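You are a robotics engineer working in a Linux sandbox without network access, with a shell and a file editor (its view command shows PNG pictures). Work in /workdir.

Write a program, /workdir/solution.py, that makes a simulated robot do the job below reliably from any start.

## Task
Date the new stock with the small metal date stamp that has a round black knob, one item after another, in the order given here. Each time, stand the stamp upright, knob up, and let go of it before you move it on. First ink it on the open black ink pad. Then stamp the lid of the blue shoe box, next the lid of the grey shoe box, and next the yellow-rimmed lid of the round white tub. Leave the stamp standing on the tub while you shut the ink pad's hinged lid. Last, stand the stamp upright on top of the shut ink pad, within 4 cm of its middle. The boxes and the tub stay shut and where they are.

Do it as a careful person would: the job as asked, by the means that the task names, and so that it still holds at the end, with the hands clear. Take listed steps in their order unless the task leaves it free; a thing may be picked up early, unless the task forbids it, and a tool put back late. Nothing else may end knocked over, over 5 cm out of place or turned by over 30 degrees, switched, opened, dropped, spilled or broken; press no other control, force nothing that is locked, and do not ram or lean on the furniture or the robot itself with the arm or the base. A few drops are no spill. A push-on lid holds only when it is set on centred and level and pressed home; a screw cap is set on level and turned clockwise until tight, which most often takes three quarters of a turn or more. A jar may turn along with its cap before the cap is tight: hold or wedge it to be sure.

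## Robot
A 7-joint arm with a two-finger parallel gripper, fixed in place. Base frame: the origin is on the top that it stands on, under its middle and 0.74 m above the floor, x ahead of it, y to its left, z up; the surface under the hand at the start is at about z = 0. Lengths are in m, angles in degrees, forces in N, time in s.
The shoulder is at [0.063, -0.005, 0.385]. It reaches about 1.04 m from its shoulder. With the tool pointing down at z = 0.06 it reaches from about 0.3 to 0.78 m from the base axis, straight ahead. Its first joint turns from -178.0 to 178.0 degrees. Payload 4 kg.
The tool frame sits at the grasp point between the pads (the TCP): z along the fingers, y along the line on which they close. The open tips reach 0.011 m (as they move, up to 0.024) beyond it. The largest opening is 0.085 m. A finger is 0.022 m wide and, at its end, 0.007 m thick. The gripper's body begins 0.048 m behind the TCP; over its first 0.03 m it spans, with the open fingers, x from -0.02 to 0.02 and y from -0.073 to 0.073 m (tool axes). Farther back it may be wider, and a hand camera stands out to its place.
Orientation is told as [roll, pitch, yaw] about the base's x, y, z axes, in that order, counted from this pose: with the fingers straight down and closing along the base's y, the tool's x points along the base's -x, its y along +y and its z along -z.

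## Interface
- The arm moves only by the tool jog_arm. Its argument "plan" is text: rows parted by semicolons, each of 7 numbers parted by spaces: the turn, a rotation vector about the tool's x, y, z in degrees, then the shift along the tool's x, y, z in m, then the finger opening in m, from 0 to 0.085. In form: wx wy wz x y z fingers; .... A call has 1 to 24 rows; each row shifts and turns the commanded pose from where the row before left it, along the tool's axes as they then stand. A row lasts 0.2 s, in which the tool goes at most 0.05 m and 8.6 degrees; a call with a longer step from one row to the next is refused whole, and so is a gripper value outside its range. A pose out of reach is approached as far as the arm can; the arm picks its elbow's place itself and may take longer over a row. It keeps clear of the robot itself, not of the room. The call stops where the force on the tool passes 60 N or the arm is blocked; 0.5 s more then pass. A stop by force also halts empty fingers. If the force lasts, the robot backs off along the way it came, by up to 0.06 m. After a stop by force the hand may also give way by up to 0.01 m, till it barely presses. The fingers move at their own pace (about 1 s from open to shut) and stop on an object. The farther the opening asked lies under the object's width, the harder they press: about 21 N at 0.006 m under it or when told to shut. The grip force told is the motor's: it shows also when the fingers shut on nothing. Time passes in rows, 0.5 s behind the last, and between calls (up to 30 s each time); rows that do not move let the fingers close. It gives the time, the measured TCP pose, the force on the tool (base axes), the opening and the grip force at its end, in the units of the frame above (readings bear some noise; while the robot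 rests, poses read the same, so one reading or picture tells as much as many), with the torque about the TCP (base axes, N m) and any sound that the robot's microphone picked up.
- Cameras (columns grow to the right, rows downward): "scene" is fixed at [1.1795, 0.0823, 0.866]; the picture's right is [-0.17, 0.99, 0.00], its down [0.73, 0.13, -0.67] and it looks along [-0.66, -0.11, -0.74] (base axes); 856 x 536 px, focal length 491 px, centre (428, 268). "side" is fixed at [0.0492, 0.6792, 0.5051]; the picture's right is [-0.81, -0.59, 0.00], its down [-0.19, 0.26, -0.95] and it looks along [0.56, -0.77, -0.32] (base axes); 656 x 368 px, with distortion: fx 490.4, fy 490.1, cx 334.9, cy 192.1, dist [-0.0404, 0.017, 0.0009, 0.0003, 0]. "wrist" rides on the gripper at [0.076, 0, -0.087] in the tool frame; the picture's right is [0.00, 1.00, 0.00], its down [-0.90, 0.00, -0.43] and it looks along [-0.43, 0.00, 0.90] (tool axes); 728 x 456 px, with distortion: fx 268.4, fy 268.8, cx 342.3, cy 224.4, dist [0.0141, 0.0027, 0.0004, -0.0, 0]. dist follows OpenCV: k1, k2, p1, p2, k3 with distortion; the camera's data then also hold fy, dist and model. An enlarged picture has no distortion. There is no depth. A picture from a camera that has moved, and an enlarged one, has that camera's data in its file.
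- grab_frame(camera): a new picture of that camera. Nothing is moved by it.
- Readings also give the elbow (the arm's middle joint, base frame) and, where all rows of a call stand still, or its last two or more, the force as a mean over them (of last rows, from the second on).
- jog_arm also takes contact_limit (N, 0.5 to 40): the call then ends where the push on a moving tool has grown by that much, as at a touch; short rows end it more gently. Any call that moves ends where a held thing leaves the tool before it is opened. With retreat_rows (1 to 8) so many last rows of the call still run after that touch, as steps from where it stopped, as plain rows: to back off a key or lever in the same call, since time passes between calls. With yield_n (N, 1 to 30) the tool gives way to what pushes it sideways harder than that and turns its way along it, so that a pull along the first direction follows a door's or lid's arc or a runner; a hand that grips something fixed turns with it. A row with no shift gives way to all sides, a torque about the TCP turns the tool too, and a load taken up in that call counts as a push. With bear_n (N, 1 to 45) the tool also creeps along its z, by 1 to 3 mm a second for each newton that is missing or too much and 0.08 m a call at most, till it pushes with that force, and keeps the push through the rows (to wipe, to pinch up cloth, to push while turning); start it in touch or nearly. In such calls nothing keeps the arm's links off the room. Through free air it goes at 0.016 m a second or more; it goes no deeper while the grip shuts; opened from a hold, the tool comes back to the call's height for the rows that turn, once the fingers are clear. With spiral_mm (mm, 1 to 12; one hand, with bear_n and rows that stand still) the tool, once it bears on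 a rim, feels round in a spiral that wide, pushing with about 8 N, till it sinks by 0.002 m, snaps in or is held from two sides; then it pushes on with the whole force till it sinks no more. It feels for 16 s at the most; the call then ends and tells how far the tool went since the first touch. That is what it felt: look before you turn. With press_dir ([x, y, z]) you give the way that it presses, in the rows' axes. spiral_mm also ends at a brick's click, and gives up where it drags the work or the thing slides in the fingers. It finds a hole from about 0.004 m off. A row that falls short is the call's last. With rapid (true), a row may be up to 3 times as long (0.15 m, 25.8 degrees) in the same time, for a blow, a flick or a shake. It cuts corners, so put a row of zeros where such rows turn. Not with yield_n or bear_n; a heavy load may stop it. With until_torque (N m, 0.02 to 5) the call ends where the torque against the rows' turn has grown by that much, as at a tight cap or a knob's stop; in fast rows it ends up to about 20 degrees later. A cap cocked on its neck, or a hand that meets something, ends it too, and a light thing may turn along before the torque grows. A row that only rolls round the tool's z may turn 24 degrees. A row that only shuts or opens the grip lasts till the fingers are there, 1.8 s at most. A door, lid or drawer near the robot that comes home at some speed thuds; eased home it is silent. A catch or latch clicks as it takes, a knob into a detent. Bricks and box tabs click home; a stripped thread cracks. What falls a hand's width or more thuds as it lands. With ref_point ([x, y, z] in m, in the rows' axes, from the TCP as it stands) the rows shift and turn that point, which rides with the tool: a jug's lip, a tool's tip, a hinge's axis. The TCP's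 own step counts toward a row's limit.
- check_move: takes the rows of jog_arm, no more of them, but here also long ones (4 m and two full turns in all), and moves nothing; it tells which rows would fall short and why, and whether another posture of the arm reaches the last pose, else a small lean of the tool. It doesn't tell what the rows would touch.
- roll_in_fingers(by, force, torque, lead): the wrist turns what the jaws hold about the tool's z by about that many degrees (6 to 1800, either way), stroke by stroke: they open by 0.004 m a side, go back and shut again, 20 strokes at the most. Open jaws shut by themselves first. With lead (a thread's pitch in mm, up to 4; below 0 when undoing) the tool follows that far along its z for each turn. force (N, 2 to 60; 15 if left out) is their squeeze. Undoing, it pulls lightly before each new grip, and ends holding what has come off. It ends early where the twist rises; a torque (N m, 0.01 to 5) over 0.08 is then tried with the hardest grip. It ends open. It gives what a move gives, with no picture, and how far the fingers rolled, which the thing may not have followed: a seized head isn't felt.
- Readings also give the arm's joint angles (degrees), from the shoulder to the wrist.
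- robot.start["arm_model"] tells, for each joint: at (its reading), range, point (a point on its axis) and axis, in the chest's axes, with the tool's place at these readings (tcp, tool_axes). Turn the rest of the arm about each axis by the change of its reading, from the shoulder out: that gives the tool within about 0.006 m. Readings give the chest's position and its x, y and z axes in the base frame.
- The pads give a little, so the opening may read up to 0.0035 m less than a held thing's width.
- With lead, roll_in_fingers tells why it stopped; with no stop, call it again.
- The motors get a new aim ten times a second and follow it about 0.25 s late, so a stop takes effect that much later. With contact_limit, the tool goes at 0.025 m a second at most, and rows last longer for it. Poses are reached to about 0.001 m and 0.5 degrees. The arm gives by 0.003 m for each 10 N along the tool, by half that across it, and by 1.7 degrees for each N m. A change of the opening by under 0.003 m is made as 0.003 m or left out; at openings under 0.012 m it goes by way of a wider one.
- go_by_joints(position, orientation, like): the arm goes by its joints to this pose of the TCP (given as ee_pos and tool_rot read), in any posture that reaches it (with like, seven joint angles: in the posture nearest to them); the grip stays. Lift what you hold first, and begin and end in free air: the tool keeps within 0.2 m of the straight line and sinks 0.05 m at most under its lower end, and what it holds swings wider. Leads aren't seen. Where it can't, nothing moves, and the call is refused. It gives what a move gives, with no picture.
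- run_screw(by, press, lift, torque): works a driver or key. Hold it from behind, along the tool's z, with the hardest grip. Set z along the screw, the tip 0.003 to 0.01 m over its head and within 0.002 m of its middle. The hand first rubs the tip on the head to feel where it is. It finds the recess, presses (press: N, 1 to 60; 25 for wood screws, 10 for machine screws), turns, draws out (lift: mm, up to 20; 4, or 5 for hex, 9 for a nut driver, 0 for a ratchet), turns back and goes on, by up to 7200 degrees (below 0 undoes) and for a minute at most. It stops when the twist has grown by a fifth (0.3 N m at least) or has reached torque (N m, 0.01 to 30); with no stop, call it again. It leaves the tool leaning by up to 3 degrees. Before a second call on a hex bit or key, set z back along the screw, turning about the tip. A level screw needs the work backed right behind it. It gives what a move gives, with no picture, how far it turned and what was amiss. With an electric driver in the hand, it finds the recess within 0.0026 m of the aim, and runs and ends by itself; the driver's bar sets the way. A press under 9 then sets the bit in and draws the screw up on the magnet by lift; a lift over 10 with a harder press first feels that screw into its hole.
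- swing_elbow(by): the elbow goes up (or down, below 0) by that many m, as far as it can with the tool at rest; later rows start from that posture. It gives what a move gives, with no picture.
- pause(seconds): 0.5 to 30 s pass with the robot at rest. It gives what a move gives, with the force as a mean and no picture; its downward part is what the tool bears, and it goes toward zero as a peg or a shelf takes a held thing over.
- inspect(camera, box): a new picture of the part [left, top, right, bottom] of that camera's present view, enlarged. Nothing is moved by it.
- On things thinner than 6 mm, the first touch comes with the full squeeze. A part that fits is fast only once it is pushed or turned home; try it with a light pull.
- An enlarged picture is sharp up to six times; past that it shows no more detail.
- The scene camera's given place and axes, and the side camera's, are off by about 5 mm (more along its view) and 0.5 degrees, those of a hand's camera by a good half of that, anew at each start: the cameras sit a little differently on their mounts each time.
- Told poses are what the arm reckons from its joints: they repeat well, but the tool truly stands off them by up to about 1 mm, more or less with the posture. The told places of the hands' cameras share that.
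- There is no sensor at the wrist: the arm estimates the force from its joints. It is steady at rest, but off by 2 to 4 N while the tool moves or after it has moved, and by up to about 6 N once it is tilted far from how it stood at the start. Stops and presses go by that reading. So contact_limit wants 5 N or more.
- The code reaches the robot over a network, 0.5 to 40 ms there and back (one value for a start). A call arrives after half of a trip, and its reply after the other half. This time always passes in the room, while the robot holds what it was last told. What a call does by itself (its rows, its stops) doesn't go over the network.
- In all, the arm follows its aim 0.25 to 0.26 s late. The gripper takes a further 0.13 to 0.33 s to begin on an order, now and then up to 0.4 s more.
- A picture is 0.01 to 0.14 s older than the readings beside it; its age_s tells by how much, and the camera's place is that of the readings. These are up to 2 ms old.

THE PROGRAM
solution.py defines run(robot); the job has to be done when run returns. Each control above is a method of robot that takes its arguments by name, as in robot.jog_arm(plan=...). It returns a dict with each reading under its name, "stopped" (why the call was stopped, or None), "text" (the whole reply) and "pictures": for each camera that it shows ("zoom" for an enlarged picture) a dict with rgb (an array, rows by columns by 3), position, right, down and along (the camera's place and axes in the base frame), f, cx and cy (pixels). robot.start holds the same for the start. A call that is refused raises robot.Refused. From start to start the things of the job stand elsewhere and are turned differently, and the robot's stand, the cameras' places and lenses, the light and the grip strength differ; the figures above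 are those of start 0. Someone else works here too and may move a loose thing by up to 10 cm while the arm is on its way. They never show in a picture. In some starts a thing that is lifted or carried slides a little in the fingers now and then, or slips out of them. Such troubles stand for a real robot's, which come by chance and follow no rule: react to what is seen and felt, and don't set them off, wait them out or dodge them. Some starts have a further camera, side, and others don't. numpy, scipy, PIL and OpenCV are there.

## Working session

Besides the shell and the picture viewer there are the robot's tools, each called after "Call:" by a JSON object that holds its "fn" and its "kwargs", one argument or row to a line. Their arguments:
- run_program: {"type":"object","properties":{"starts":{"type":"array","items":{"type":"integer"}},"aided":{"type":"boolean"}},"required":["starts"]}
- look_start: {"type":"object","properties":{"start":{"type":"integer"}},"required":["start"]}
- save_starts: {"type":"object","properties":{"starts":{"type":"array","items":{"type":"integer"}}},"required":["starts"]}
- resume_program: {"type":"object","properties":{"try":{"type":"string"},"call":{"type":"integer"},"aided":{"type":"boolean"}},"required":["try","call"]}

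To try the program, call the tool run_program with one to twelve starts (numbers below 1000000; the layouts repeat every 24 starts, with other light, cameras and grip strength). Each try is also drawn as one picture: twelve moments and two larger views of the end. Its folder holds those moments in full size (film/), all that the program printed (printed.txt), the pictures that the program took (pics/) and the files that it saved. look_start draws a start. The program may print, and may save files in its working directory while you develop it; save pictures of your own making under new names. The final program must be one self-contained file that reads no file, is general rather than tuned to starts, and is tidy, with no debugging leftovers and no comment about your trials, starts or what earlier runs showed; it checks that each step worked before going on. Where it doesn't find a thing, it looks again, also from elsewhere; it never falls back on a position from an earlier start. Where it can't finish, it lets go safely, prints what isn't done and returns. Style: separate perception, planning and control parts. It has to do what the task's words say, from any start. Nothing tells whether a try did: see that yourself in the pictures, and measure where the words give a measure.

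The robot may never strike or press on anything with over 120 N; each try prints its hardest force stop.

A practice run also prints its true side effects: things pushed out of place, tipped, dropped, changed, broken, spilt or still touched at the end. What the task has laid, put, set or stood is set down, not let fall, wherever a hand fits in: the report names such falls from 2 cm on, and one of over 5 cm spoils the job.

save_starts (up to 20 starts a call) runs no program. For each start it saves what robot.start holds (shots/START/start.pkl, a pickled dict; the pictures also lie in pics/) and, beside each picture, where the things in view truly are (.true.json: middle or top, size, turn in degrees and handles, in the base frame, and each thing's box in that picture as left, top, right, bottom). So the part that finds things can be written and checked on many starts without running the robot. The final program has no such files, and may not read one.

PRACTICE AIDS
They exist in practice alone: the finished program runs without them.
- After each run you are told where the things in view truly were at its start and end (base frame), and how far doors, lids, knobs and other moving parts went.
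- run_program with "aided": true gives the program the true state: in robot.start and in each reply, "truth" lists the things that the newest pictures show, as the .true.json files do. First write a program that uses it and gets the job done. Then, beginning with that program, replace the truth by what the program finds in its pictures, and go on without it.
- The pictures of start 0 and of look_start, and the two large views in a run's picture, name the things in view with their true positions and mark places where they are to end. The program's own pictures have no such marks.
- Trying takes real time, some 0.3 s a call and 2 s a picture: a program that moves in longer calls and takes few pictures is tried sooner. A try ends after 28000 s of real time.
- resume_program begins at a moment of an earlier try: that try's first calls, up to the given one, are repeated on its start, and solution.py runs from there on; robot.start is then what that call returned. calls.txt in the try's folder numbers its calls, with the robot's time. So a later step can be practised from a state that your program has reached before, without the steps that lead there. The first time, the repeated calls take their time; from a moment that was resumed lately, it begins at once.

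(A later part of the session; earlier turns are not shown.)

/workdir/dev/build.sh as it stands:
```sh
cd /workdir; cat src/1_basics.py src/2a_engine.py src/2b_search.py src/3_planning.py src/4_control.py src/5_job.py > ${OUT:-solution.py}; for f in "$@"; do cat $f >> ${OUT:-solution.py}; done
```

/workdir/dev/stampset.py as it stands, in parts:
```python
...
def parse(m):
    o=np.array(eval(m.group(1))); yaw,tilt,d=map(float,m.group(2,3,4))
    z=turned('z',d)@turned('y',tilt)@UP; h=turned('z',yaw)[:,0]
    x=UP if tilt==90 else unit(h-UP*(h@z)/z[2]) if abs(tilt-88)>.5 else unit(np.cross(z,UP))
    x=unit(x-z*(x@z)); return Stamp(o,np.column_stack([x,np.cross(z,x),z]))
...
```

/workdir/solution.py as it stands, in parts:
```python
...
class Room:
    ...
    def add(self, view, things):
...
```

Call:
{"fn": "run_program", "kwargs": {
  "starts": [27,28,30,33,34,35,36,37,38,40],
  "aided": true
}}

```text
start 27: the program ran to its end; ended at 211 s after 132 calls; force stops 0; side effects: none; picture: runs/022_start27/film.png
truly, at the start (base frame, m): date stamp middle [0.344, 0.186, 0.041], turned 44.0 degrees; ink pad middle [0.454, -0.007, 0.007], turned -152.0 degrees; box lid middle [0.77, -0.271, 0.102], turned 180.0 degrees; box lid middle [0.35, -0.271, 0.102], turned 180.0 degrees; lid middle [0.874, 0.107, 0.106], turned -64.0 degrees; ink pad lid middle [0.479, -0.055, 0.04], turned to 110.1 degrees (shut 0.0, open 180.0)
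truly, at the end (base frame, m): date stamp middle [0.454, -0.009, 0.056], turned -61.0 degrees; ink pad middle [0.454, -0.007, 0.007], turned -152.0 degrees; box lid middle [0.77, -0.271, 0.102], turned 180.0 degrees; box lid middle [0.35, -0.271, 0.102], turned 180.0 degrees; lid middle [0.874, 0.107, 0.106], turned -64.0 degrees; ink pad lid middle [0.454, -0.007, 0.014], turned to -0.0 degrees (shut 0.0, open 180.0); shoe box middle [0.35, -0.271, 0.058], turned 180.0 degrees
truly, parts that move: ink pad lid turns from 0 (shut) to 180 (open) degrees: 110.1 at the start, -0 to 110.1 on the way, -0 at the end
calls 132 pics 39 clock 211.0 cpu 30 {'take_stamp': 5, 'put_stamp': 5, 'push': 0, 'find': 0, 'shut_pad': 2, 'go_home': 1}

start 28: the program ran to its end; ended at 209 s after 137 calls; force stops 0; side effects: none; picture: runs/022_start28/film.png
truly, at the start (base frame, m): date stamp middle [0.331, 0.026, 0.041], turned 80.0 degrees; ink pad middle [0.663, 0.068, 0.007], turned 23.0 degrees; box lid middle [0.82, -0.291, 0.102], turned 180.0 degrees; box lid middle [0.4, -0.291, 0.102], turned 180.0 degrees; lid middle [0.958, -0.027, 0.106], turned 14.0 degrees; ink pad lid middle [0.641, 0.118, 0.04], turned to 110.1 degrees (shut 0.0, open 180.0)
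truly, at the end (base frame, m): date stamp middle [0.662, 0.067, 0.056], turned -14.0 degrees; ink pad middle [0.663, 0.068, 0.007], turned 23.0 degrees; box lid middle [0.82, -0.291, 0.102], turned 180.0 degrees; box lid middle [0.4, -0.291, 0.102], turned 180.0 degrees; lid middle [0.958, -0.027, 0.106], turned 14.0 degrees; ink pad lid middle [0.663, 0.068, 0.014], turned to -0.0 degrees (shut 0.0, open 180.0); soda crystals tub middle [0.958, -0.027, 0.054], turned 14.0 degrees
truly, parts that move: ink pad lid turns from 0 (shut) to 180 (open) degrees: 110.1 at the start, -0 to 110.1 on the way, -0 at the end
calls 137 pics 39 clock 209.0 cpu 28 {'take_stamp': 5, 'put_stamp': 5, 'push': 0, 'find': 0, 'shut_pad': 2, 'go_home': 1}

start 30: the program ran to its end; ended at 207 s after 135 calls; force stops 0; side effects: none; picture: runs/022_start30/film.png
truly, at the start (base frame, m): date stamp middle [0.326, 0.24, 0.041], turned -114.0 degrees; ink pad middle [0.52, 0.215, 0.007], turned 164.0 degrees; box lid middle [0.82, -0.047, 0.102], turned 180.0 degrees; box lid middle [0.4, -0.047, 0.102], turned 180.0 degrees; lid middle [0.673, 0.187, 0.106], turned 69.0 degrees; ink pad lid middle [0.505, 0.162, 0.04], turned to 110.1 degrees (shut 0.0, open 180.0); soda crystals tub middle [0.673, 0.187, 0.054], turned 69.0 degrees
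truly, at the end (base frame, m): date stamp middle [0.521, 0.215, 0.056], turned 156.0 degrees; ink pad middle [0.52, 0.215, 0.007], turned 164.0 degrees; box lid middle [0.82, -0.047, 0.102], turned 180.0 degrees; box lid middle [0.4, -0.047, 0.102], turned 180.0 degrees; lid middle [0.673, 0.187, 0.106], turned 69.0 degrees; ink pad lid middle [0.52, 0.215, 0.014], turned to -0.0 degrees (shut 0.0, open 180.0); soda crystals tub middle [0.673, 0.187, 0.054], turned 69.0 degrees; shoe box middle [0.4, -0.047, 0.058], turned 180.0 degrees
truly, parts that move: ink pad lid turns from 0 (shut) to 180 (open) degrees: 110.1 at the start, -0 to 110.1 on the way, -0 at the end
calls 135 pics 41 clock 207.1 cpu 35 {'take_stamp': 6, 'put_stamp': 5, 'push': 0, 'find': 0, 'shut_pad': 2, 'go_home': 1}

start 33: the program ran to its end; ended at 200 s after 133 calls; force stops 0; side effects: none; picture: runs/022_start33/film.png
truly, at the start (base frame, m): date stamp middle [0.356, 0.154, 0.041], turned 137.0 degrees; ink pad middle [0.645, 0.058, 0.007], turned -102.0 degrees; box lid middle [0.82, -0.128, 0.102], turned 180.0 degrees; box lid middle [0.4, -0.128, 0.102], turned 180.0 degrees; lid middle [0.862, 0.121, 0.106], turned 81.0 degrees; ink pad lid middle [0.698, 0.046, 0.04], turned to 110.1 degrees (shut 0.0, open 180.0); shoe box middle [0.4, -0.128, 0.058], turned 180.0 degrees
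truly, at the end (base frame, m): date stamp middle [0.644, 0.057, 0.056], turned 166.0 degrees; ink pad middle [0.645, 0.058, 0.007], turned -102.0 degrees; box lid middle [0.82, -0.128, 0.102], turned 180.0 degrees; box lid middle [0.4, -0.128, 0.102], turned 180.0 degrees; lid middle [0.862, 0.121, 0.106], turned 81.0 degrees; ink pad lid middle [0.645, 0.058, 0.014], turned to -0.0 degrees (shut 0.0, open 180.0); soda crystals tub middle [0.862, 0.121, 0.054], turned 81.0 degrees; shoe box middle [0.4, -0.128, 0.058], turned 180.0 degrees; shoe box middle [0.82, -0.128, 0.058], turned 180.0 degrees
truly, parts that move: ink pad lid turns from 0 (shut) to 180 (open) degrees: 110.1 at the start, -0 to 110.2 on the way, -0 at the end
calls 133 pics 39 clock 200.4 cpu 30 {'take_stamp': 5, 'put_stamp': 5, 'push': 0, 'find': 0, 'shut_pad': 2, 'go_home': 1}

start 34: the program ran to its end; ended at 210 s after 130 calls; force stops 0; side effects: none; picture: runs/022_start34/film.png
truly, at the start (base frame, m): date stamp middle [0.578, 0.309, 0.041], turned 115.0 degrees; ink pad middle [0.528, -0.146, 0.007], turned 21.0 degrees; box lid middle [0.283, -0.27, 0.102], turned 90.0 degrees; box lid middle [0.283, 0.15, 0.102], turned 90.0 degrees; lid middle [0.47, -0.42, 0.106], turned -25.0 degrees; ink pad lid middle [0.509, -0.095, 0.04], turned to 110.1 degrees (shut 0.0, open 180.0); shoe box middle [0.283, 0.15, 0.058], turned 90.0 degrees
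truly, at the end (base frame, m): date stamp middle [0.529, -0.146, 0.056], turned 106.0 degrees; ink pad middle [0.528, -0.146, 0.007], turned 21.0 degrees; box lid middle [0.283, -0.27, 0.102], turned 90.0 degrees; box lid middle [0.283, 0.15, 0.102], turned 90.0 degrees; lid middle [0.47, -0.42, 0.106], turned -25.0 degrees; ink pad lid middle [0.528, -0.146, 0.014], turned to -0.0 degrees (shut 0.0, open 180.0); shoe box middle [0.283, -0.27, 0.058], turned 90.0 degrees; soda crystals tub middle [0.47, -0.42, 0.054], turned -25.0 degrees; shoe box middle [0.283, 0.15, 0.058], turned 90.0 degrees
truly, parts that move: ink pad lid turns from 0 (shut) to 180 (open) degrees: 110.1 at the start, -0 to 110.1 on the way, -0 at the end
calls 130 pics 39 clock 209.6 cpu 33 {'take_stamp': 5, 'put_stamp': 5, 'push': 0, 'find': 0, 'shut_pad': 2, 'go_home': 1}

start 35: the program ran to its end; ended at 202 s after 135 calls; force stops 0; side effects: none; picture: runs/022_start35/film.png
truly, at the start (base frame, m): date stamp middle [0.328, 0.272, 0.041], turned -64.0 degrees; ink pad middle [0.511, 0.193, 0.007], turned -120.0 degrees; box lid middle [0.87, -0.198, 0.102], turned 180.0 degrees; box lid middle [0.45, -0.198, 0.102], turned 180.0 degrees; lid middle [0.786, 0.116, 0.106], turned -135.0 degrees; ink pad lid middle [0.558, 0.166, 0.04], turned to 110.1 degrees (shut 0.0, open 180.0)
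truly, at the end (base frame, m): date stamp middle [0.511, 0.193, 0.056], turned 3.0 degrees; ink pad middle [0.511, 0.193, 0.007], turned -120.0 degrees; box lid middle [0.87, -0.198, 0.102], turned 180.0 degrees; box lid middle [0.45, -0.198, 0.102], turned 180.0 degrees; lid middle [0.786, 0.116, 0.106], turned -135.0 degrees; ink pad lid middle [0.511, 0.193, 0.014], turned to -0.0 degrees (shut 0.0, open 180.0); soda crystals tub middle [0.786, 0.116, 0.054], turned -135.0 degrees; shoe box middle [0.45, -0.198, 0.058], turned 180.0 degrees
truly, parts that move: ink pad lid turns from 0 (shut) to 180 (open) degrees: 110.1 at the start, -0 to 110.1 on the way, -0 at the end
calls 135 pics 39 clock 202.1 cpu 28 {'take_stamp': 5, 'put_stamp': 5, 'push': 0, 'find': 0, 'shut_pad': 2, 'go_home': 1}

start 36: the program ran to its end; ended at 211 s after 135 calls; force stops 0; side effects: none; picture: runs/022_start36/film.png
truly, at the start (base frame, m): date stamp middle [0.351, -0.098, 0.041], turned 19.0 degrees; ink pad middle [0.455, -0.035, 0.007], turned -88.0 degrees; box lid middle [0.861, -0.27, 0.102], turned 180.0 degrees; box lid middle [0.441, -0.27, 0.102], turned 180.0 degrees; lid middle [0.918, -0.018, 0.106], turned 59.0 degrees; ink pad lid middle [0.509, -0.033, 0.04], turned to 110.1 degrees (shut 0.0, open 180.0)
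truly, at the end (base frame, m): date stamp middle [0.454, -0.035, 0.056], turned 10.0 degrees; ink pad middle [0.455, -0.035, 0.007], turned -88.0 degrees; box lid middle [0.861, -0.27, 0.102], turned 180.0 degrees; box lid middle [0.441, -0.27, 0.102], turned 180.0 degrees; lid middle [0.918, -0.018, 0.106], turned 59.0 degrees; ink pad lid middle [0.455, -0.035, 0.014], turned to -0.0 degrees (shut 0.0, open 180.0); shoe box middle [0.441, -0.27, 0.058], turned 180.0 degrees; trail shoe middle [0.181, -0.438, 0.278], turned -89.0 degrees
truly, parts that move: ink pad lid turns from 0 (shut) to 180 (open) degrees: 110.1 at the start, -0 to 110.1 on the way, -0 at the end
calls 135 pics 39 clock 210.6 cpu 29 {'take_stamp': 5, 'put_stamp': 5, 'push': 0, 'find': 0, 'shut_pad': 2, 'go_home': 1}

start 37: the program ran to its end; ended at 204 s after 134 calls; force stops 0; side effects: none; picture: runs/022_start37/film.png
truly, at the start (base frame, m): date stamp middle [0.308, 0.095, 0.041], turned -53.0 degrees; ink pad middle [0.558, 0.002, 0.007], turned -83.0 degrees; box lid middle [0.87, -0.302, 0.102], turned 180.0 degrees; box lid middle [0.45, -0.302, 0.102], turned 180.0 degrees; lid middle [0.858, 0.031, 0.106], turned -104.0 degrees; ink pad lid middle [0.612, 0.009, 0.04], turned to 110.1 degrees (shut 0.0, open 180.0); green-striped trainer middle [0.082, -0.281, 0.447], turned -90.0 degrees; trail shoe middle [0.081, -0.288, 0.278], turned -89.0 degrees; shoelace middle [0.103, -0.268, 0.631]; shoelace middle [0.098, -0.296, 0.636]; knit trainer middle [0.072, -0.295, 0.623], turned -88.0 degrees; shoe box middle [0.45, -0.302, 0.058], turned 180.0 degrees; green-striped trainer middle [-0.031, -0.281, 0.446], turned -91.0 degrees; trail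 shoe middle [-0.031, -0.29, 0.277], turned -91.0 degrees; mesh trainer middle [0.071, -0.288, 0.101], turned -89.0 degrees; knit trainer middle [-0.029, -0.287, 0.622], turned -88.0 degrees
truly, at the end (base frame, m): date stamp middle [0.559, 0.001, 0.056], turned -48.0 degrees; ink pad middle [0.558, 0.002, 0.007], turned -83.0 degrees; box lid middle [0.87, -0.302, 0.102], turned 180.0 degrees; box lid middle [0.45, -0.302, 0.102], turned 180.0 degrees; lid middle [0.858, 0.031, 0.106], turned -104.0 degrees; ink pad lid middle [0.558, 0.002, 0.014], turned to -0.0 degrees (shut 0.0, open 180.0); shoe box middle [0.45, -0.302, 0.058], turned 180.0 degrees; soda crystals tub middle [0.858, 0.031, 0.054], turned -104.0 degrees
truly, parts that move: ink pad lid turns from 0 (shut) to 180 (open) degrees: 110.1 at the start, -0 to 110.1 on the way, -0 at the end
calls 133 pics 39 clock 204.0 cpu 29 {'take_stamp': 5, 'put_stamp': 5, 'push': 0, 'find': 0, 'shut_pad': 2, 'go_home': 1}

start 38: the program ran to its end; ended at 209 s after 132 calls; force stops 0; side effects: none; picture: runs/022_start38/film.png
truly, at the start (base frame, m): date stamp middle [0.427, 0.024, 0.041], turned -45.0 degrees; ink pad middle [0.679, 0.143, 0.007], turned 13.0 degrees; box lid middle [0.82, -0.139, 0.102], turned 180.0 degrees; box lid middle [0.4, -0.139, 0.102], turned 180.0 degrees; lid middle [0.86, 0.06, 0.106], turned 30.0 degrees; ink pad lid middle [0.667, 0.196, 0.04], turned to 110.1 degrees (shut 0.0, open 180.0); green-striped trainer middle [0.032, -0.331, 0.447], turned -90.0 degrees; trail shoe middle [0.031, -0.338, 0.278], turned -89.0 degrees; knit trainer middle [0.021, -0.345, 0.623], turned -88.0 degrees; shoe box middle [0.4, -0.139,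 0.058], turned 180.0 degrees
truly, at the end (base frame, m): date stamp middle [0.678, 0.142, 0.056], turned -106.0 degrees; ink pad middle [0.679, 0.143, 0.007], turned 13.0 degrees; box lid middle [0.82, -0.139, 0.102], turned 180.0 degrees; box lid middle [0.4, -0.139, 0.102], turned 180.0 degrees; lid middle [0.86, 0.06, 0.106], turned 30.0 degrees; ink pad lid middle [0.679, 0.143, 0.014], turned to -0.0 degrees (shut 0.0, open 180.0); soda crystals tub middle [0.86, 0.06, 0.054], turned 30.0 degrees; shoe box middle [0.82, -0.139, 0.058], turned 180.0 degrees; shoe box middle [0.4, -0.139, 0.058], turned 180.0 degrees
truly, parts that move: ink pad lid turns from 0 (shut) to 180 (open) degrees: 110.1 at the start, -0 to 110.1 on the way, -0 at the end
calls 132 pics 39 clock 209.4 cpu 29 {'take_stamp': 5, 'put_stamp': 5, 'push': 0, 'find': 0, 'shut_pad': 2, 'go_home': 1}

start 40: the program ran to its end; ended at 224 s after 140 calls; force stops 0; side effects: none; picture: runs/022_start40/film.png
truly, at the start (base frame, m): date stamp middle [0.3, -0.05, 0.041], turned -26.0 degrees; ink pad middle [0.747, 0.012, 0.007], turned -3.0 degrees; box lid middle [0.888, -0.22, 0.102], turned 180.0 degrees; box lid middle [0.468, -0.22, 0.102], turned 180.0 degrees; lid middle [1.023, 0.101, 0.106], turned 171.0 degrees; ink pad lid middle [0.75, 0.066, 0.04], turned to 110.1 degrees (shut 0.0, open 180.0); shoe box middle [0.468, -0.22, 0.058], turned 180.0 degrees; green-striped trainer middle [0.132, -0.381, 0.447], turned -90.0 degrees; trail shoe middle [0.131, -0.388, 0.278], turned -89.0 degrees; knit trainer middle [0.121, -0.395, 0.623], turned -88.0 degrees; mesh trainer middle [0.121, -0.388, 0.101], turned -89.0 degrees; green-striped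 trainer middle [0.019, -0.381, 0.446], turned -91.0 degrees
truly, at the end (base frame, m): date stamp middle [0.745, 0.013, 0.056], turned 16.0 degrees; ink pad middle [0.747, 0.012, 0.007], turned -3.0 degrees; box lid middle [0.888, -0.22, 0.102], turned 180.0 degrees; box lid middle [0.468, -0.22, 0.102], turned 180.0 degrees; lid middle [1.023, 0.101, 0.106], turned 171.0 degrees; ink pad lid middle [0.747, 0.012, 0.014], turned to -0.0 degrees (shut 0.0, open 180.0); shoe box middle [0.468, -0.22, 0.058], turned 180.0 degrees; shoe box middle [0.888, -0.22, 0.058], turned 180.0 degrees; soda crystals tub middle [1.023, 0.101, 0.054], turned 171.0 degrees
truly, parts that move: ink pad lid turns from 0 (shut) to 180 (open) degrees: 110.1 at the start, -0 to 110.2 on the way, -0 at the end
calls 140 pics 39 clock 223.6 cpu 29 {'take_stamp': 5, 'put_stamp': 5, 'push': 0, 'find': 0, 'shut_pad': 2, 'go_home': 1}
```

```bash
cd /workdir; cat src/2a_engine.py
```

```text
# ======================================================================================
# Perception
# ======================================================================================


def block_mesh(low, high, spacing):
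    return Mesh(corners(low, high), spacing)


def round_mesh(profile, spacing, sides=24):
    """A part turned about z, from its (radius, height) profile."""
    turns = turned("z", np.arange(sides) * 360.0 / sides)
    return Mesh(np.vstack([turns @ [radius, 0.0, height] for radius, height in profile]), spacing)


STAMP_MESHES = [
    block_mesh((-0.0234, -0.0125, 0.0043), (0.0234, 0.0125, 0.0356), 0.003),
    round_mesh([(0.0078, 0.036), (0.0068, 0.052)], 0.004, 16),
    round_mesh([(0.0040, 0.046), (0.0146, 0.0665), (0.0146, 0.0720), (0.0132, 0.0770),
                (0.0075, 0.0800), (0.001, STAMP_HEIGHT)], 0.004)]
TRAY_MESH = block_mesh((-PAD_HALF[0], -PAD_HALF[1], 0.0), (*PAD_HALF, PAD_TRAY_TOP), 0.005)
LID_MESH = block_mesh((-PAD_HALF[0], -2 * PAD_HALF[1], 0.0),
                      (PAD_HALF[0], 0.0, LID_THICKNESS), 0.005)
LID_BACK_MESH = block_mesh((-PAD_HALF[0], -2 * PAD_HALF[1], LID_THICKNESS - 0.001),
                           (PAD_HALF[0], 0.0, LID_THICKNESS), 0.05)
BOX_MESHES = [block_mesh((-BOX_HALF[0], -BOX_HALF[1], 0.084), (*BOX_HALF, BOX_TOP), 0.015),
              block_mesh((-0.156, -0.096, 0.0), (0.156, 0.096, 0.090), 0.015)]
TUB_MESHES = [round_mesh([(TUB_RADIUS, 0.102), (TUB_RADIUS, TUB_TOP)], 0.008, 36),
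              round_mesh([(0.048, 0.0), (0.055, 0.105)], 0.010, 36)]
FINGER_MESHES = [block_mesh((-0.011, side * 0.0425, -0.0265), (0.011, side * 0.0495, 0.011), 0.003)
                 for side in (-1, 1)]
MESHES = {Stamp: STAMP_MESHES, BlueBox: BOX_MESHES, GreyBox: BOX_MESHES, Tub: TUB_MESHES,
          Fingers: FINGER_MESHES}


def meshes_of(*things):
    """The things' convex parts, each with the frame that it is given in."""
    parts = []
    for thing in things:
        if isinstance(thing, Pad):
            parts += [(TRAY_MESH, thing), (LID_MESH, thing.lid())]
        else:
            parts += [(mesh, thing) for mesh in MESHES[type(thing)]]
    return parts


def hidden_by(parts, eye, points):
    hidden = np.zeros(len(points), bool)
    for mesh, frame in parts:
        hidden |= mesh.hides(frame.local(eye), frame.local(points))
    return hidden


@dataclass(frozen=True)
class Camera:
    position: np.ndarray
    axes: np.ndarray
    focal: np.ndarray
    centre: np.ndarray
    size: np.ndarray

    @staticmethod
    def of(picture, shift=0.0):
        return Camera(np.array(picture["position"]) + shift,
                      np.column_stack([picture["right"], picture["down"], picture["along"]]),
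                      np.array([picture["f"], picture.get("fy", picture["f"])]),
                      np.array([picture["cx"], picture["cy"]]) - 0.5,
                      np.array(picture["rgb"].shape[1::-1]))

    def depth(self, points):
        return (points - self.position) @ self.axes[:, 2]

    def project(self, points):
        local = (points - self.position) @ self.axes
        return self.centre + self.focal * local[..., :2] / np.maximum(local[..., 2:], 1e-3)

    def pixels_per_metre(self, point):
        return self.focal[0] / max(self.depth(point), 0.02)

    def box_around(self, point, radius):
        """The part of the picture that shows a point's surroundings, or None."""
        middle, half = self.project(point), radius * self.pixels_per_metre(point)
        if (middle < 0).any() or (middle > self.size).any():
            return None
        box = np.clip([middle - half, middle + half], 0, self.size)
        return box.round().astype(int).ravel().tolist()


def table_level(rgb):
    """How bright the red table shows in a picture; other colours are judged against it."""
    red, green, blue = rgb.reshape(-1, 3).T.astype(float)
    levels = red[(red > 1.5 * green) & (red > 1.5 * blue) & (red > 40.0)]
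    return float(np.median(levels)) if len(levels) > 500 else 140.0


class View:
    """A picture without distortion, its camera, and where the robot blocks the sight."""

    def __init__(self, picture, robot_parts, level, shift=0.0):
        self.camera = camera = Camera.of(picture, shift)
        self.project = camera.project
        self.level = level
        self.rgb = np.ascontiguousarray(picture["rgb"], np.uint8)
        if np.any(picture.get("dist", 0)):
            matrix = np.vstack([np.column_stack([np.diag(camera.focal), camera.centre]), UP])
            self.rgb = cv2.undistort(self.rgb, matrix, np.array(picture["dist"], float))
        self.free = np.zeros(self.rgb.shape[:2], np.uint8)
        self.free[5:-5, 5:-5] = 1
        self.paint(self.free, robot_parts, 0)
        self.edge_maps = {}

    def paint(self, image, parts, value):
        """Fill the silhouettes of convex parts, given by their corners."""
        for part in parts:
            if self.camera.depth(part).min() > 0.005:
                hull = cv2.convexHull(self.project(part).round().astype(np.int32))
                cv2.fillConvexPoly(image, hull, value)

    def shows(self, points):
        return lookup(self.free, self.project(points)) > 0

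    @cached_property
    def colours(self):
        smooth = cv2.GaussianBlur(self.rgb.astype(np.float32), (0, 0), 0.8)
        r, g, b = cv2.split(smooth / self.level + 0.01)
        brightness = np.maximum(np.maximum(r, g), b)
        red = (g < 0.62 * r) & (b < 0.66 * r) & (r > 0.25)
        blue = (b > 1.9 * r) & (g > 1.35 * r) & (b > 0.35)
        neutral = (g > 0.9 * r) & (g < 1.35 * r) & (b > 0.9 * r) & (b < 1.6 * r)
        return {"red": red, "blue": blue, "yellow": (b < 0.65 * g) & (g > 0.72 * r) & (g > 0.4),
                "grey": neutral & (brightness > 0.62) & (brightness < 1.4),
                "black": (brightness < 0.7) & ~red & ~blue,
                "dark": (brightness < 1.0) & ~red & ~blue}

    def edges(self, blur):
        """Edge strength (0 to 1) and doubled direction, as one complex number per pixel."""
        blur = 2.0 ** (round(2 * np.log2(max(blur, 0.7))) / 2)
        if blur not in self.edge_maps:
            smooth = cv2.GaussianBlur(np.log(self.rgb + np.float32(20.0)), (0, 0), blur)
            dx, dy = (cv2.Sobel(smooth, cv2.CV_32F, *order) * (blur / 8)
                      for order in ((1, 0), (0, 1)))
            xx, yy, xy = (cv2.transform(product, np.ones((1, 3)) / 3)
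                          for product in (dx * dx, dy * dy, dx * dy))
            strength = np.sqrt(xx + yy) + 1e-6
            self.edge_maps[blur] = ((xx - yy + 2j * xy) / (strength * (strength + 0.025))
                                    * self.free).astype(np.complex64)
        return self.edge_maps[blur]


def lookup(image, pixels):
    """The image's values at the nearest pixels; its border stands for all that is outside."""
    columns = np.clip(pixels[..., 0] + 0.5, 0, image.shape[1] - 1).astype(np.intp)
    rows = np.clip(pixels[..., 1] + 0.5, 0, image.shape[0] - 1).astype(np.intp)
    return image[rows, columns]


class Outline:
    """The edges that a thing would show in a view, as short weighted pieces."""

    def __init__(self, view, parts, others=()):
        self.view = view
        eye, pieces = view.camera.position, []
        for index, (mesh, frame) in enumerate(parts):
            points, steps = mesh.edges_seen_from(frame.local(eye))
            points, steps = frame.point(points), steps @ frame.axes.T
            seen = ~hidden_by(parts[:index] + parts[index + 1:], eye, points)
            pieces.append((points[seen], steps[seen], np.full(seen.sum(), index)))
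        self.points, steps, self.part = (np.concatenate(column) for column in zip(*pieces))
        self.pixels = view.project(self.points)
        along = view.project(self.points + steps / 2) - view.project(self.points - steps / 2)
        self.middle = np.mean([frame.point(mesh.points.mean(axis=0)) for mesh, frame in parts], 0)
        self.scale = view.camera.pixels_per_metre(self.middle)
        self.normals = unit(along) @ [[0.0, 1.0], [-1.0, 0.0]]
        self.lengths = np.linalg.norm(along, axis=1) / self.scale
        self.length = max(self.lengths.sum(), 1e-6)
        self.in_sight = ~hidden_by(others, eye, self.points)
        self.facing = (self.normals @ [1.0, -1j]) ** 2

    def match(self, pixels, blur):
        """How well the picture's edges at these pixels run along the pieces (-1 to 1)."""
        return (lookup(self.view.edges(blur * self.scale), pixels) * self.facing).real

    def share_seen(self):
        return self.lengths @ (self.in_sight & self.view.shows(self.points)) / self.length

    def scores(self, shifts, blur):
        """The mean match, for each of several small shifts of the thing."""
        moves = self.view.project(self.middle + shifts) - self.view.project(self.middle)
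        pixels = self.pixels + moves[:, None]
        weights = self.lengths * self.in_sight
        seen = lookup(self.view.free, pixels) @ weights
        return self.match(pixels, blur) @ weights / (0.75 * seen + 0.25 * self.length)

    def pull(self, reach, blur):
        """For each piece: the gradient of its offset across the edge with its position,
        the offset to the edges nearby (m), and the weight that this finding deserves."""
        offsets = np.linspace(-2.5, 2.5, 21)[:, None] * reach
        match = self.match(self.pixels + (offsets * self.scale)[..., None] * self.normals, blur)
        votes = np.maximum(match, 0.0) ** 4 * np.exp(-0.5 * (offsets / reach) ** 2)
        total = votes.sum(axis=0) + 1e-9
        gradient = np.stack([((self.view.project(self.points + 1e-4 * axis) - self.pixels)
                              * self.normals).sum(axis=1) for axis in np.eye(3)], axis=1)
        weight = self.lengths * self.in_sight * total / (total + 0.2)
        return gradient / (1e-4 * self.scale), (votes * offsets).sum(axis=0) / total, weight


def refined(thing, view, give, others, grain):
    """Fit a thing's outline to a picture's edges. `give` tells how far it may plausibly be
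    off: along x, y and z (m), about them (degrees), and in a pad's lid angle."""
    give = np.r_[give[:3], np.radians(give[3:]), np.zeros(7 - len(give))]
    moved = np.zeros(7)
    for reach in grain * np.r_[np.geomspace(1.5, 0.5, 7), [0.5] * 3]:
        outline = Outline(view, meshes_of(thing), others)
        gradient, offset, weight = outline.pull(reach, max(grain, reach) / 2)
        swing = np.zeros(len(offset))
        if isinstance(thing, Pad):
            arms = outline.points - thing.lid().origin
            swing = np.cross(gradient, arms) @ thing.axes[:, 0] * (outline.part == 1)
        turn = np.cross(outline.points - thing.origin, gradient)
        rows = np.column_stack([gradient, turn, swing]) * give
        weighted = rows.T * weight / (0.02 * reach ** 2)
        step = np.linalg.solve(np.eye(7) + weighted @ rows, 1.5 * weighted @ offset - moved)
        moved, step = moved + step, step * give
        thing = replace(thing, origin=thing.origin + step[:3],
                        axes=Rotation.from_rotvec(step[3:6]).as_matrix() @ thing.axes)
        if isinstance(thing, Pad):
            thing = replace(thing, lid_angle=np.clip(thing.lid_angle + np.degrees(step[6]), 0, 180))
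    return thing


def level_shifts(radius, step):
    line = np.arange(-int(radius / step), int(radius / step) + 1) * step
    shifts = np.array(list(itertools.product(line, line, [0.0])))
    return shifts[np.linalg.norm(shifts, axis=1) <= radius]
```

```bash
cd /workdir; cat src/2b_search.py
```

```text
def ranked(scored):
    return sorted(scored, key=lambda pair: -pair[0])


@dataclass(frozen=True)
class Looks:
    """What marks a kind of thing in a picture."""
    colour: str
    marks: np.ndarray       # points of the thing that show this colour
    patch: float            # the radius of the patch of this colour
    slack: float            # how far the patch's middle may lie from the marks' middle
    extent: float           # the radius of a picture that shows it all
    grain: float            # how finely edges are compared
    give: tuple             # see refined()


BOX_LOOKS = Looks("blue", grid_points(np.linspace(-0.14, 0.14, 6), [-0.08, -0.05, 0.05, 0.08],
                                      BOX_TOP).reshape(-1, 3),
                  0.09, 0.10, 0.35, 0.005, (0.02, 0.02, 0, 0, 0, 10))
LOOKS = {
    BlueBox: BOX_LOOKS,
    GreyBox: replace(BOX_LOOKS, colour="grey"),
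    Tub: Looks("yellow", turned("z", np.arange(0, 360, 20)) @ [0.0545, 0.0, TUB_TOP - 0.001],
               0.07, 0.05, 0.14, 0.003, (0.01, 0.01, 0, 0, 0, 0)),
    Pad: Looks("dark", grid_points([-0.04, 0.0, 0.04], [-0.02, 0.02], 0.013).reshape(-1, 3),
               0.03, 0.07, 0.13, 0.0025, (0.01, 0.01, 0, 0, 0, 10, 5)),
    Stamp: Looks("black", np.vstack([np.eye(3), -np.eye(3)]) * 0.009 + KNOB_HEIGHT * UP,
                 0.011, 0.035, 0.085, 0.0016, (0.01, 0.01, 0, 0, 0, 15))}

WORKSPACE = ((-0.5, 1.3), (-1.1, 1.1))
OPEN_LID = 105.0
DOUBTFUL, LIKELY, SURE = 0.25, 0.40, 0.52


def stances(tilts, rolls):
    """The stamp's axes for each tilt, roll about its stem and direction of its knob."""
    directions = turned("z", np.arange(0, 360, 18))
    return np.vstack([directions @ turned("x", tilt) @ turned("z", roll)
                      for tilt, roll in zip(tilts, rolls)])


STANDING = turned("z", np.arange(0, 180, 22.5))
AT_REST = np.vstack([STANDING, stances([88.0, 90.0], [0.0, 90.0])])
PROPPED = stances(*zip(*itertools.product([25, 45, 62, 76, 102, 116, 135], [0, 60, 90, 120])))


def middle_of(thing):
    return thing.point(LOOKS[type(thing)].marks.mean(axis=0))


def overlap(pad, view, others):
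    """How nearly the pad's silhouette is the patch where a view does not show the table.
    The back of the open lid mirrors the table, and so is left out."""
    line = np.arange(-0.16, 0.16, 0.004)
    points = pad.origin + grid_points(line, line, 0.0).reshape(-1, 3)
    eye = view.camera.position
    covered = hidden_by(meshes_of(pad), eye, points)
    around = ndimage.binary_dilation(covered.reshape(len(line), -1), iterations=7).ravel()
    points, covered = points[around], covered[around]
    if pad.lid_angle > 60.0 and pad.lid().local(eye)[2] > LID_THICKNESS:
        others = [*others, (LID_BACK_MESH, pad.lid())]
    seen = view.shows(points) & ~hidden_by(others, eye, points)
    found = ~lookup(view.colours["red"], view.project(points))
    return (seen & found & covered).sum() / ((seen & (found | covered)).sum() + 1.0)


def shine(stamp, view, others):
    """How many times brighter than its knob the upward face of the stamp's metal body shows."""
    low, high = np.array(STAMP_BODY)
    upward = np.abs(stamp.axes[2]).argmax()
    spans = [np.linspace(-0.4, 0.4, 7)] * 3
    spans[upward] = [0.5 * np.sign(stamp.axes[2, upward])]
    face = stamp.point((low + high) / 2 + np.array(list(itertools.product(*spans))) * (high - low))
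    face = face[view.shows(face)
                & ~hidden_by(others + meshes_of(stamp)[1:], view.camera.position, face)]
    body, knob = (lookup(view.rgb[..., 1], view.project(points)) + 5.0
                  for points in (face, stamp.point(LOOKS[Stamp].marks)))
    return np.percentile(body, 75) / np.percentile(knob, 25) if len(face) else 1.0


def confidence(thing, view, others):
    """How well a view bears a thing out by its edges and its colours (0 to 1)."""
    looks = LOOKS[type(thing)]
    edges = Outline(view, meshes_of(thing), others).scores(np.zeros((1, 3)), looks.grain / 2)[0]
    if isinstance(thing, Pad):
        return float(edges * np.interp(overlap(thing, view, others), [0.45, 0.93], [0.1, 1.0]))
    marks = thing.point(looks.marks)
    seen = view.shows(marks) & ~hidden_by(others, view.camera.position, marks)
    coloured = lookup(view.colours[looks.colour], view.project(marks)) & seen
    share = (coloured.sum() + 0.5) / (seen.sum() + 1.0)
    if isinstance(thing, Stamp):
        return float(edges * np.interp(share, [0.0, 0.5], [0.2, 1.0])
                     * np.interp(shine(thing, view, others), [1.1, 1.6], [0.5, 1.0]))
    return float(edges * min(1.0, 0.1 + share))


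def best_fits(guesses, view, radius, others, keep=4, give=None):
    """Slide each guess about within a radius and refine the best: (confidence, thing) pairs."""
    fits, placed = [], []
    for guess in guesses:
        grain = LOOKS[type(guess)].grain
        shifts = level_shifts(radius, 1.5 * grain)
        scores = (Outline(view, meshes_of(guess), others).scores(shifts, grain)
                  - 0.02 * np.linalg.norm(shifts, axis=1) / radius)
        placed.append((scores.max(), guess.moved(shifts[scores.argmax()])))
    for _, thing in ranked(placed)[:keep]:
        looks = LOOKS[type(thing)]
        thing = refined(thing, view, give or looks.give, others, looks.grain)
        fits.append((confidence(thing, view, others), thing))
    return ranked(fits)


def patches(view, looks, height, allowed, count):
    """Places on a level plane where a patch of the colour stands out from its surroundings."""
    cell = min(looks.patch / 2.5, 0.012)
    points = grid_points(*(np.arange(*span, cell) for span in WORKSPACE), height)
    pixels = view.project(points)
    seen = lookup(view.free, pixels).astype(np.float32)
    coloured = lookup(view.colours[looks.colour], pixels) * seen
    width = int(2 * looks.patch / cell) | 1
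    inner, outer = (cv2.blur(coloured, (size, size)) / cv2.blur(seen, (size, size)).clip(0.6)
                    for size in (width, 4 * width + 1))
    contrast = cv2.GaussianBlur(inner - outer, (0, 0), width / 6)
    peaks = (contrast == ndimage.maximum_filter(contrast, width + 2)) & (contrast > 0.08)
    peaks[peaks] = allowed(points[peaks])
    return list(points[peaks][np.argsort(-contrast[peaks])[:count]])


def resting_stamps(eye, sighted, all_axes, things):
    """Stamps with the given axes that rest on something, their knobs seen on one line of sight."""
    ray = sighted - eye
    heights = np.arange(np.clip(eye[2] - 0.04, 0.02, 0.215), 0.0, -0.006)
    knobs = eye + ray * ((heights - eye[2]) / min(ray[2], -1e-3))[:, None]
    things = [thing for thing in things if thing.solids()[0].distance(knobs).min() < 0.09]
    visible = np.minimum.accumulate(gaps(knobs, solids_of(things))) > -0.008
    skins = knobs[:, None, None] + (STAMP_SKIN - KNOB_HEIGHT * UP) @ all_axes.transpose(0, 2, 1)
    gap = (skins[..., 2] - level_under(skins, things)).min(axis=-1)
    lands = (gap[:-1] > 0) & (gap[1:] <= 0) & (gap[1:] > -0.015)
    stamps = []
    for row, column in np.argwhere(lands & visible[:-1, None]):
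        share = gap[row, column] / (gap[row, column] - gap[row + 1, column])
        knob = knobs[row] + share * (knobs[row + 1] - knobs[row])
        stamps.append(Stamp(knob - KNOB_HEIGHT * all_axes[column][:, 2], all_axes[column]))
    return stamps


def guesses_at(seed, like, view, things):
    """The poses in which a thing like this one could make a patch of its colour at the seed."""
    if isinstance(like, Stamp):
        return resting_stamps(view.camera.position, seed, AT_REST, things)
    turns = {Tub: [0.0], Pad: np.arange(0, 360, 15)}.get(type(like), np.arange(0, 180, 12))
    return [replace(like, origin=seed * [1.0, 1.0, 0.0], axes=turned("z", turn)) for turn in turns]


def search(like, view, things, allowed, count=4, seeds=()):
    """Where a view may show a thing like this one among the others; the likeliest first."""
    looks, others, fits = LOOKS[type(like)], meshes_of(*things), []
    for seed in [*patches(view, looks, looks.marks[:, 2].mean(), allowed, count), *seeds]:
        fits += best_fits(guesses_at(seed, like, view, things), view, looks.slack, others)[:1]
    return ranked(fits)


def lid_fits(pad, view, others):
    """The pad with its hinge on either side and its lid at any angle: (confidence, pad) pairs."""
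    pads = [refined(replace(pad, axes=pad.axes @ turned("z", turn), lid_angle=angle), view,
                    (0.003, 0.003, 0, 0, 0, 2, 8), others, LOOKS[Pad].grain)
            for turn in (0.0, 180.0) for angle in np.linspace(0.0, 180.0, 11)]
    return ranked((confidence(pad, view, others), replace(pad, lid_angle=0.0) if pad.shut else pad)
                  for pad in pads)


def refit(known, view, radius, others):
    """Fit a thing close to where it is thought to be: (confidence, thing)."""
    fits = best_fits([known], view, radius, others) + best_fits([known], view, 0.001, others)
    if isinstance(known, Pad) and ranked(fits)[0][0] < SURE:
        fits += [fit for fit in lid_fits(known, view, others) if fit[0] > SURE]
    return ranked(fits)[0]


def camera_offset(view, hand):
    """How far the hand's camera sits from its told place, going by where it shows the fingers:
    (confidence, offset in the tool frame)."""
    axes, placed = view.camera.axes, []
    shifts = level_shifts(0.010, 0.0008) @ axes.T
    for depth in np.linspace(-0.015, 0.015, 21):
        fingers = Fingers(hand.origin + depth * axes[:, 2], hand.axes)
        scores = Outline(view, meshes_of(fingers)).scores(shifts, 0.0006)
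        placed.append((scores.max(), fingers.moved(shifts[scores.argmax()])))
    score, fingers = ranked(placed)[0]
    return score, -hand.local(refined(fingers, view, (0.002,) * 3 + (0,) * 3, (), 0.0006).origin)


def robot_parts(reading, shoulder):
    """The robot at a reading, as convex parts in the base frame."""
    hand = tool_frame(reading)
    joints = [shoulder * [1.0, 1.0, 0.3], shoulder, reading["elbow"], hand.point(-0.31 * UP)]
    ball = 0.045 * corners((-1.0,) * 3, (1.0,) * 3)
    return ([hand.point(part) for part in hand_parts(reading["opening"])]
            + [np.vstack([ball + start, ball + end]) for start, end in zip(joints, joints[1:])])


def depth_within(outline, points):
    """How deep points lie within the convex hull of others, seen from above."""
    planes = ConvexHull(np.array(outline)[:, :2], qhull_options="QJ").equations
    return -(points[..., :2] @ planes[:, :2].T + planes[:, 2]).max(axis=-1)


class Room:
    """A map of where the robot has room above the job's things: between them, and where a
    picture has looked through to the bare table. Elsewhere something tall may stand."""
    cell = 0.01

    def __init__(self, shoulder):
        self.shoulder = shoulder
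        self.points = grid_points(*(np.arange(*span, self.cell) for span in WORKSPACE), 0.15)
        self.clear = level_distance(self.points, shoulder) < 0.15
        self.distances = np.zeros(self.clear.shape)

    def add(self, view, things):
        low = view.colours["red"].astype(np.uint8)
        view.paint(low, [frame.point(mesh.vertices) for mesh, frame in meshes_of(*things)], 1)
        low = cv2.morphologyEx(low, cv2.MORPH_CLOSE, np.ones((3, 3))) * view.free
        self.clear |= ndimage.binary_erosion(lookup(low, view.project(self.points)))
        clear = self.clear
        if len(things) > 1:
            middles = [self.shoulder, *(thing.origin for thing in things)]
            clear = clear | (depth_within(middles, self.points) > -0.06)
        labels, _ = ndimage.label(ndimage.binary_opening(~clear))
        tall = (np.bincount(labels.ravel()) * self.cell ** 2 > 0.02)[labels] & (labels > 0)
        self.distances = self.cell * (ndimage.distance_transform_edt(~tall)
                                      - ndimage.distance_transform_edt(tall))

    def distance(self, points):
        """How far points are from the nearest tall thing, seen from above."""
        return lookup(self.distances, (points[..., 1::-1] - self.points[0, 0, 1::-1]) / self.cell)


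class Eyes:
    """Takes pictures and keeps what they show: the things, by kind, and the room."""

    def __init__(self, robot, arm):
        self.robot, self.arm = robot, arm
        self.shoulder = arm.kinematics.shoulder
        self.things = {}
        self.room = Room(self.shoulder)
        pictures = robot.start["pictures"]
        self.fixed_cameras = [name for name in pictures if name != "wrist"]
        self.levels = {name: table_level(picture["rgb"]) for name, picture in pictures.items()}
        self.hand_camera = Camera.of(pictures["wrist"])
        self.mount = Thing(self.hand_camera.position, self.hand_camera.axes).relative_to(arm.frame)
        self.offsets = [(DOUBTFUL, np.zeros(3))]
        self.calibrate(pictures["wrist"])
        self.discover([self.view_of(name, picture) for name, picture in pictures.items()])

    def calibrate(self, picture):
        if self.arm.reading["opening"] > 0.083:
            view = View(picture, (), self.levels["wrist"])
            self.offsets = ranked([*self.offsets, camera_offset(view, self.arm.frame)])

    def view_of(self, name, picture):
        blocking = robot_parts(self.arm.reading, self.shoulder)
        if self.arm.grip:
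            held = self.arm.grip.stamp.placed_in(self.arm.frame)
            blocking += [held.point(mesh.vertices) for mesh in STAMP_MESHES]
        shift = self.arm.frame.axes @ self.offsets[0][1] if name == "wrist" else 0.0
        return View(picture, blocking, self.levels[name], shift)

    def view(self, name):
        picture = self.robot.grab_frame(camera=name)["pictures"][name]
        if name == "wrist":
            self.calibrate(picture)
        return self.view_of(name, picture)

    def all_views(self):
        return [self.view(name) for name in ["wrist", *self.fixed_cameras]]

    def close_view(self, point, radius):
        """The hand camera's enlarged view of a point's surroundings; None if it looks away."""
        mount = self.mount.placed_in(self.arm.frame)
        camera = replace(self.hand_camera, position=mount.origin, axes=mount.axes)
        box = camera.box_around(point, radius)
        if box is None:
            return None
        if box[3] - box[1] > 0.8 * camera.size[1]:
            return self.view("wrist")
        return self.view_of("wrist", self.robot.inspect(camera="wrist", box=box)["pictures"]["zoom"])

    def besides(self, kind):
        return [thing for other, thing in self.things.items() if other is not kind]

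    def within_reach(self, points):
        return np.abs(level_distance(points, self.shoulder) - 0.66) < 0.5

    def candidates(self, like, views, allowed, count=4):
        """Fits from several views; those that other views agree with come first."""
        things = self.besides(type(like))
        fits = [fit for view in views for fit in search(like, view, things, allowed, count)
                if fit[0] > DOUBTFUL]

        def backing(fit):
            return fit[0] + sum(score - DOUBTFUL for score, other in fits
                                if level_distance(other.origin, fit[1].origin) < 0.04)
        return sorted(fits, key=backing, reverse=True)

    def discover(self, views):
        """Add to the things that are known, the large ones first, and to the map of the room."""
        def in_the_open(points):
            return self.within_reach(points) & (self.room.distance(points) > 0)

        large = [kind(np.zeros(3)) for kind in (BlueBox, GreyBox, Tub)]
        small = [Pad(np.zeros(3), lid_angle=OPEN_LID), Stamp(np.zeros(3))]
        for group, allowed in ((large, self.within_reach), (small, in_the_open)):
            for like in group:
                if type(like) not in self.things:
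                    for score, thing in self.candidates(like, views, allowed)[:1]:
                        if score > LIKELY:
                            self.things[type(thing)] = thing
            for view in views:
                self.room.add(view, list(self.things.values()))

    def review(self, name):
        """Correct the things that a camera shows well: by the hand's camera however little,
        by a fixed one only where they have been moved. Gives the view."""
        view = self.view(name)
        for kind, known in list(self.things.items()):
            others = meshes_of(*self.besides(kind))
            if kind is Stamp or Outline(view, meshes_of(known), others).share_seen() < 0.45:
                continue
            fits = [refit(known, view, 0.025, others)]
            if fits[0][0] < LIKELY:
                fits += search(known, view, self.besides(kind), near(known, 0.15), 2)
            score, thing = ranked(fits)[0]
            if score > SURE and (name == "wrist"
                                 or level_distance(thing.origin, known.origin) > 0.03):
                self.things[kind] = thing
        return view

    def measure(self, candidate):
        """Fit a thing with the hand's camera where it is thought to be: (confidence, thing)."""
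        kind, middle = type(candidate), middle_of(candidate)
        view = self.close_view(middle, LOOKS[kind].extent)
        if view is None:
            return 0.0, candidate
        things = self.besides(kind)
        others = meshes_of(*things)
        score, thing = refit(candidate, view, 0.02, others)
        for rival_score, rival in search(candidate, view, things, near(candidate, 0.12), 2,
                                         [middle])[:1]:
            if rival_score > score + 0.06:
                score, thing = rival_score, rival
        if kind is Stamp and DOUBTFUL < score < SURE + 0.1 * (not thing.upright):
            propped = resting_stamps(view.camera.position, thing.knob, PROPPED, things)
            for rival_score, rival in best_fits(propped, view, 0.008, others, 6,
                                                (0.004, 0.004, 0.001, 8, 8, 8))[:1]:
                if rival_score > score + 0.10:
                    score, thing = rival_score, rival
        return score, thing

    def sight(self, kind):
        """Measure a thing from where the hand is, also if it has been moved; True if it shows."""
        known = self.things[kind]
        fits = [self.measure(known)]
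        if fits[0][0] < LIKELY:
            fits += [self.measure(thing) for _, thing in
                     self.candidates(known, [self.view("wrist")], near(known, 0.16))[:2]]
        score, thing = ranked(fits)[0]
        if score > LIKELY:
            self.things[kind] = thing
        return score > LIKELY

    def measure_lid(self):
        pad = self.things[Pad]
        view = self.close_view(pad.origin, LOOKS[Pad].extent)
        if view is not None:
            self.things[Pad] = lid_fits(pad, view, meshes_of(*self.besides(Pad)))[0][1]


def near(thing, radius):
    """A test for points within a radius of a thing, seen from above."""
    return lambda points: level_distance(points, middle_of(thing)) < radius
```

```bash
cd /workdir; bash dev/build.sh; awk 'length>100{print FILENAME":"FNR": "$0}' src/*.py; cat > dev/unused.py <<'EOF'
import ast,re,collections
src=open('solution.py').read(); tree=ast.parse(src)
names=set()
for n in ast.walk(tree):
    if isinstance(n,(ast.FunctionDef,ast.ClassDef)): names.add(n.name)
    if isinstance(n,(ast.Import,ast.ImportFrom)): names|={a.asname or a.name for a in n.names}
    if isinstance(n,ast.Name) and isinstance(n.ctx,ast.Store): names.add(n.id)
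    if isinstance(n,ast.Attribute) and isinstance(n.ctx,ast.Store): names.add(n.attr)
    if isinstance(n,ast.arg): names.add(n.arg)
use=collections.Counter([n.id for n in ast.walk(tree) if isinstance(n,ast.Name) and isinstance(n.ctx,ast.Load)]+[n.attr for n in ast.walk(tree) if isinstance(n,ast.Attribute) and isinstance(n.ctx,ast.Load)])
print('unused',sorted(n for n in names if not use[n]))
for f in ast.walk(tree):
    if isinstance(f,ast.FunctionDef):
        st={n.id for n in ast.walk(f) if isinstance(n,ast.Name) and isinstance(n.ctx,ast.Store)}|{a.arg for a in f.args.args}
        ld={n.id for n in ast.walk(f) if isinstance(n,ast.Name) and isinstance(n.ctx,ast.Load)}
        if st-ld-{'_','self'}: print(f.name,st-ld-{'_','self'})
import builtins
top={n for n in names}|set(dir(builtins))|{h.name for h in ast.walk(tree) if isinstance(h,ast.ExceptHandler)}
print('undefined',{n.id for n in ast.walk(tree) if isinstance(n,ast.Name)}-top)
EOF
python3 dev/unused.py
```

```text
src/2b_search.py:286:         return self.view_of("wrist", self.robot.inspect(camera="wrist", box=box)["pictures"]["zoom"])
src/3_planning.py:345:         poses = [hand_poses(knobs + 0.013 * UP, bearing + wrapped(directions + flip - bearing), lean)
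src/3_planning.py:427:         """(cost, point, lead) triples: where a push may begin, and how far the stamp is from there."""
src/5_job.py:114:                 best = ranked([best, self.eyes.measure(best[1] if best[0] > LIKELY else candidate)])[0]
src/5_job.py:230:         A stamp that keeps landing amiss has turned in the fingers, and is put down to be retaken."""
unused ['_', '__init__', 'run']
undefined set()
```

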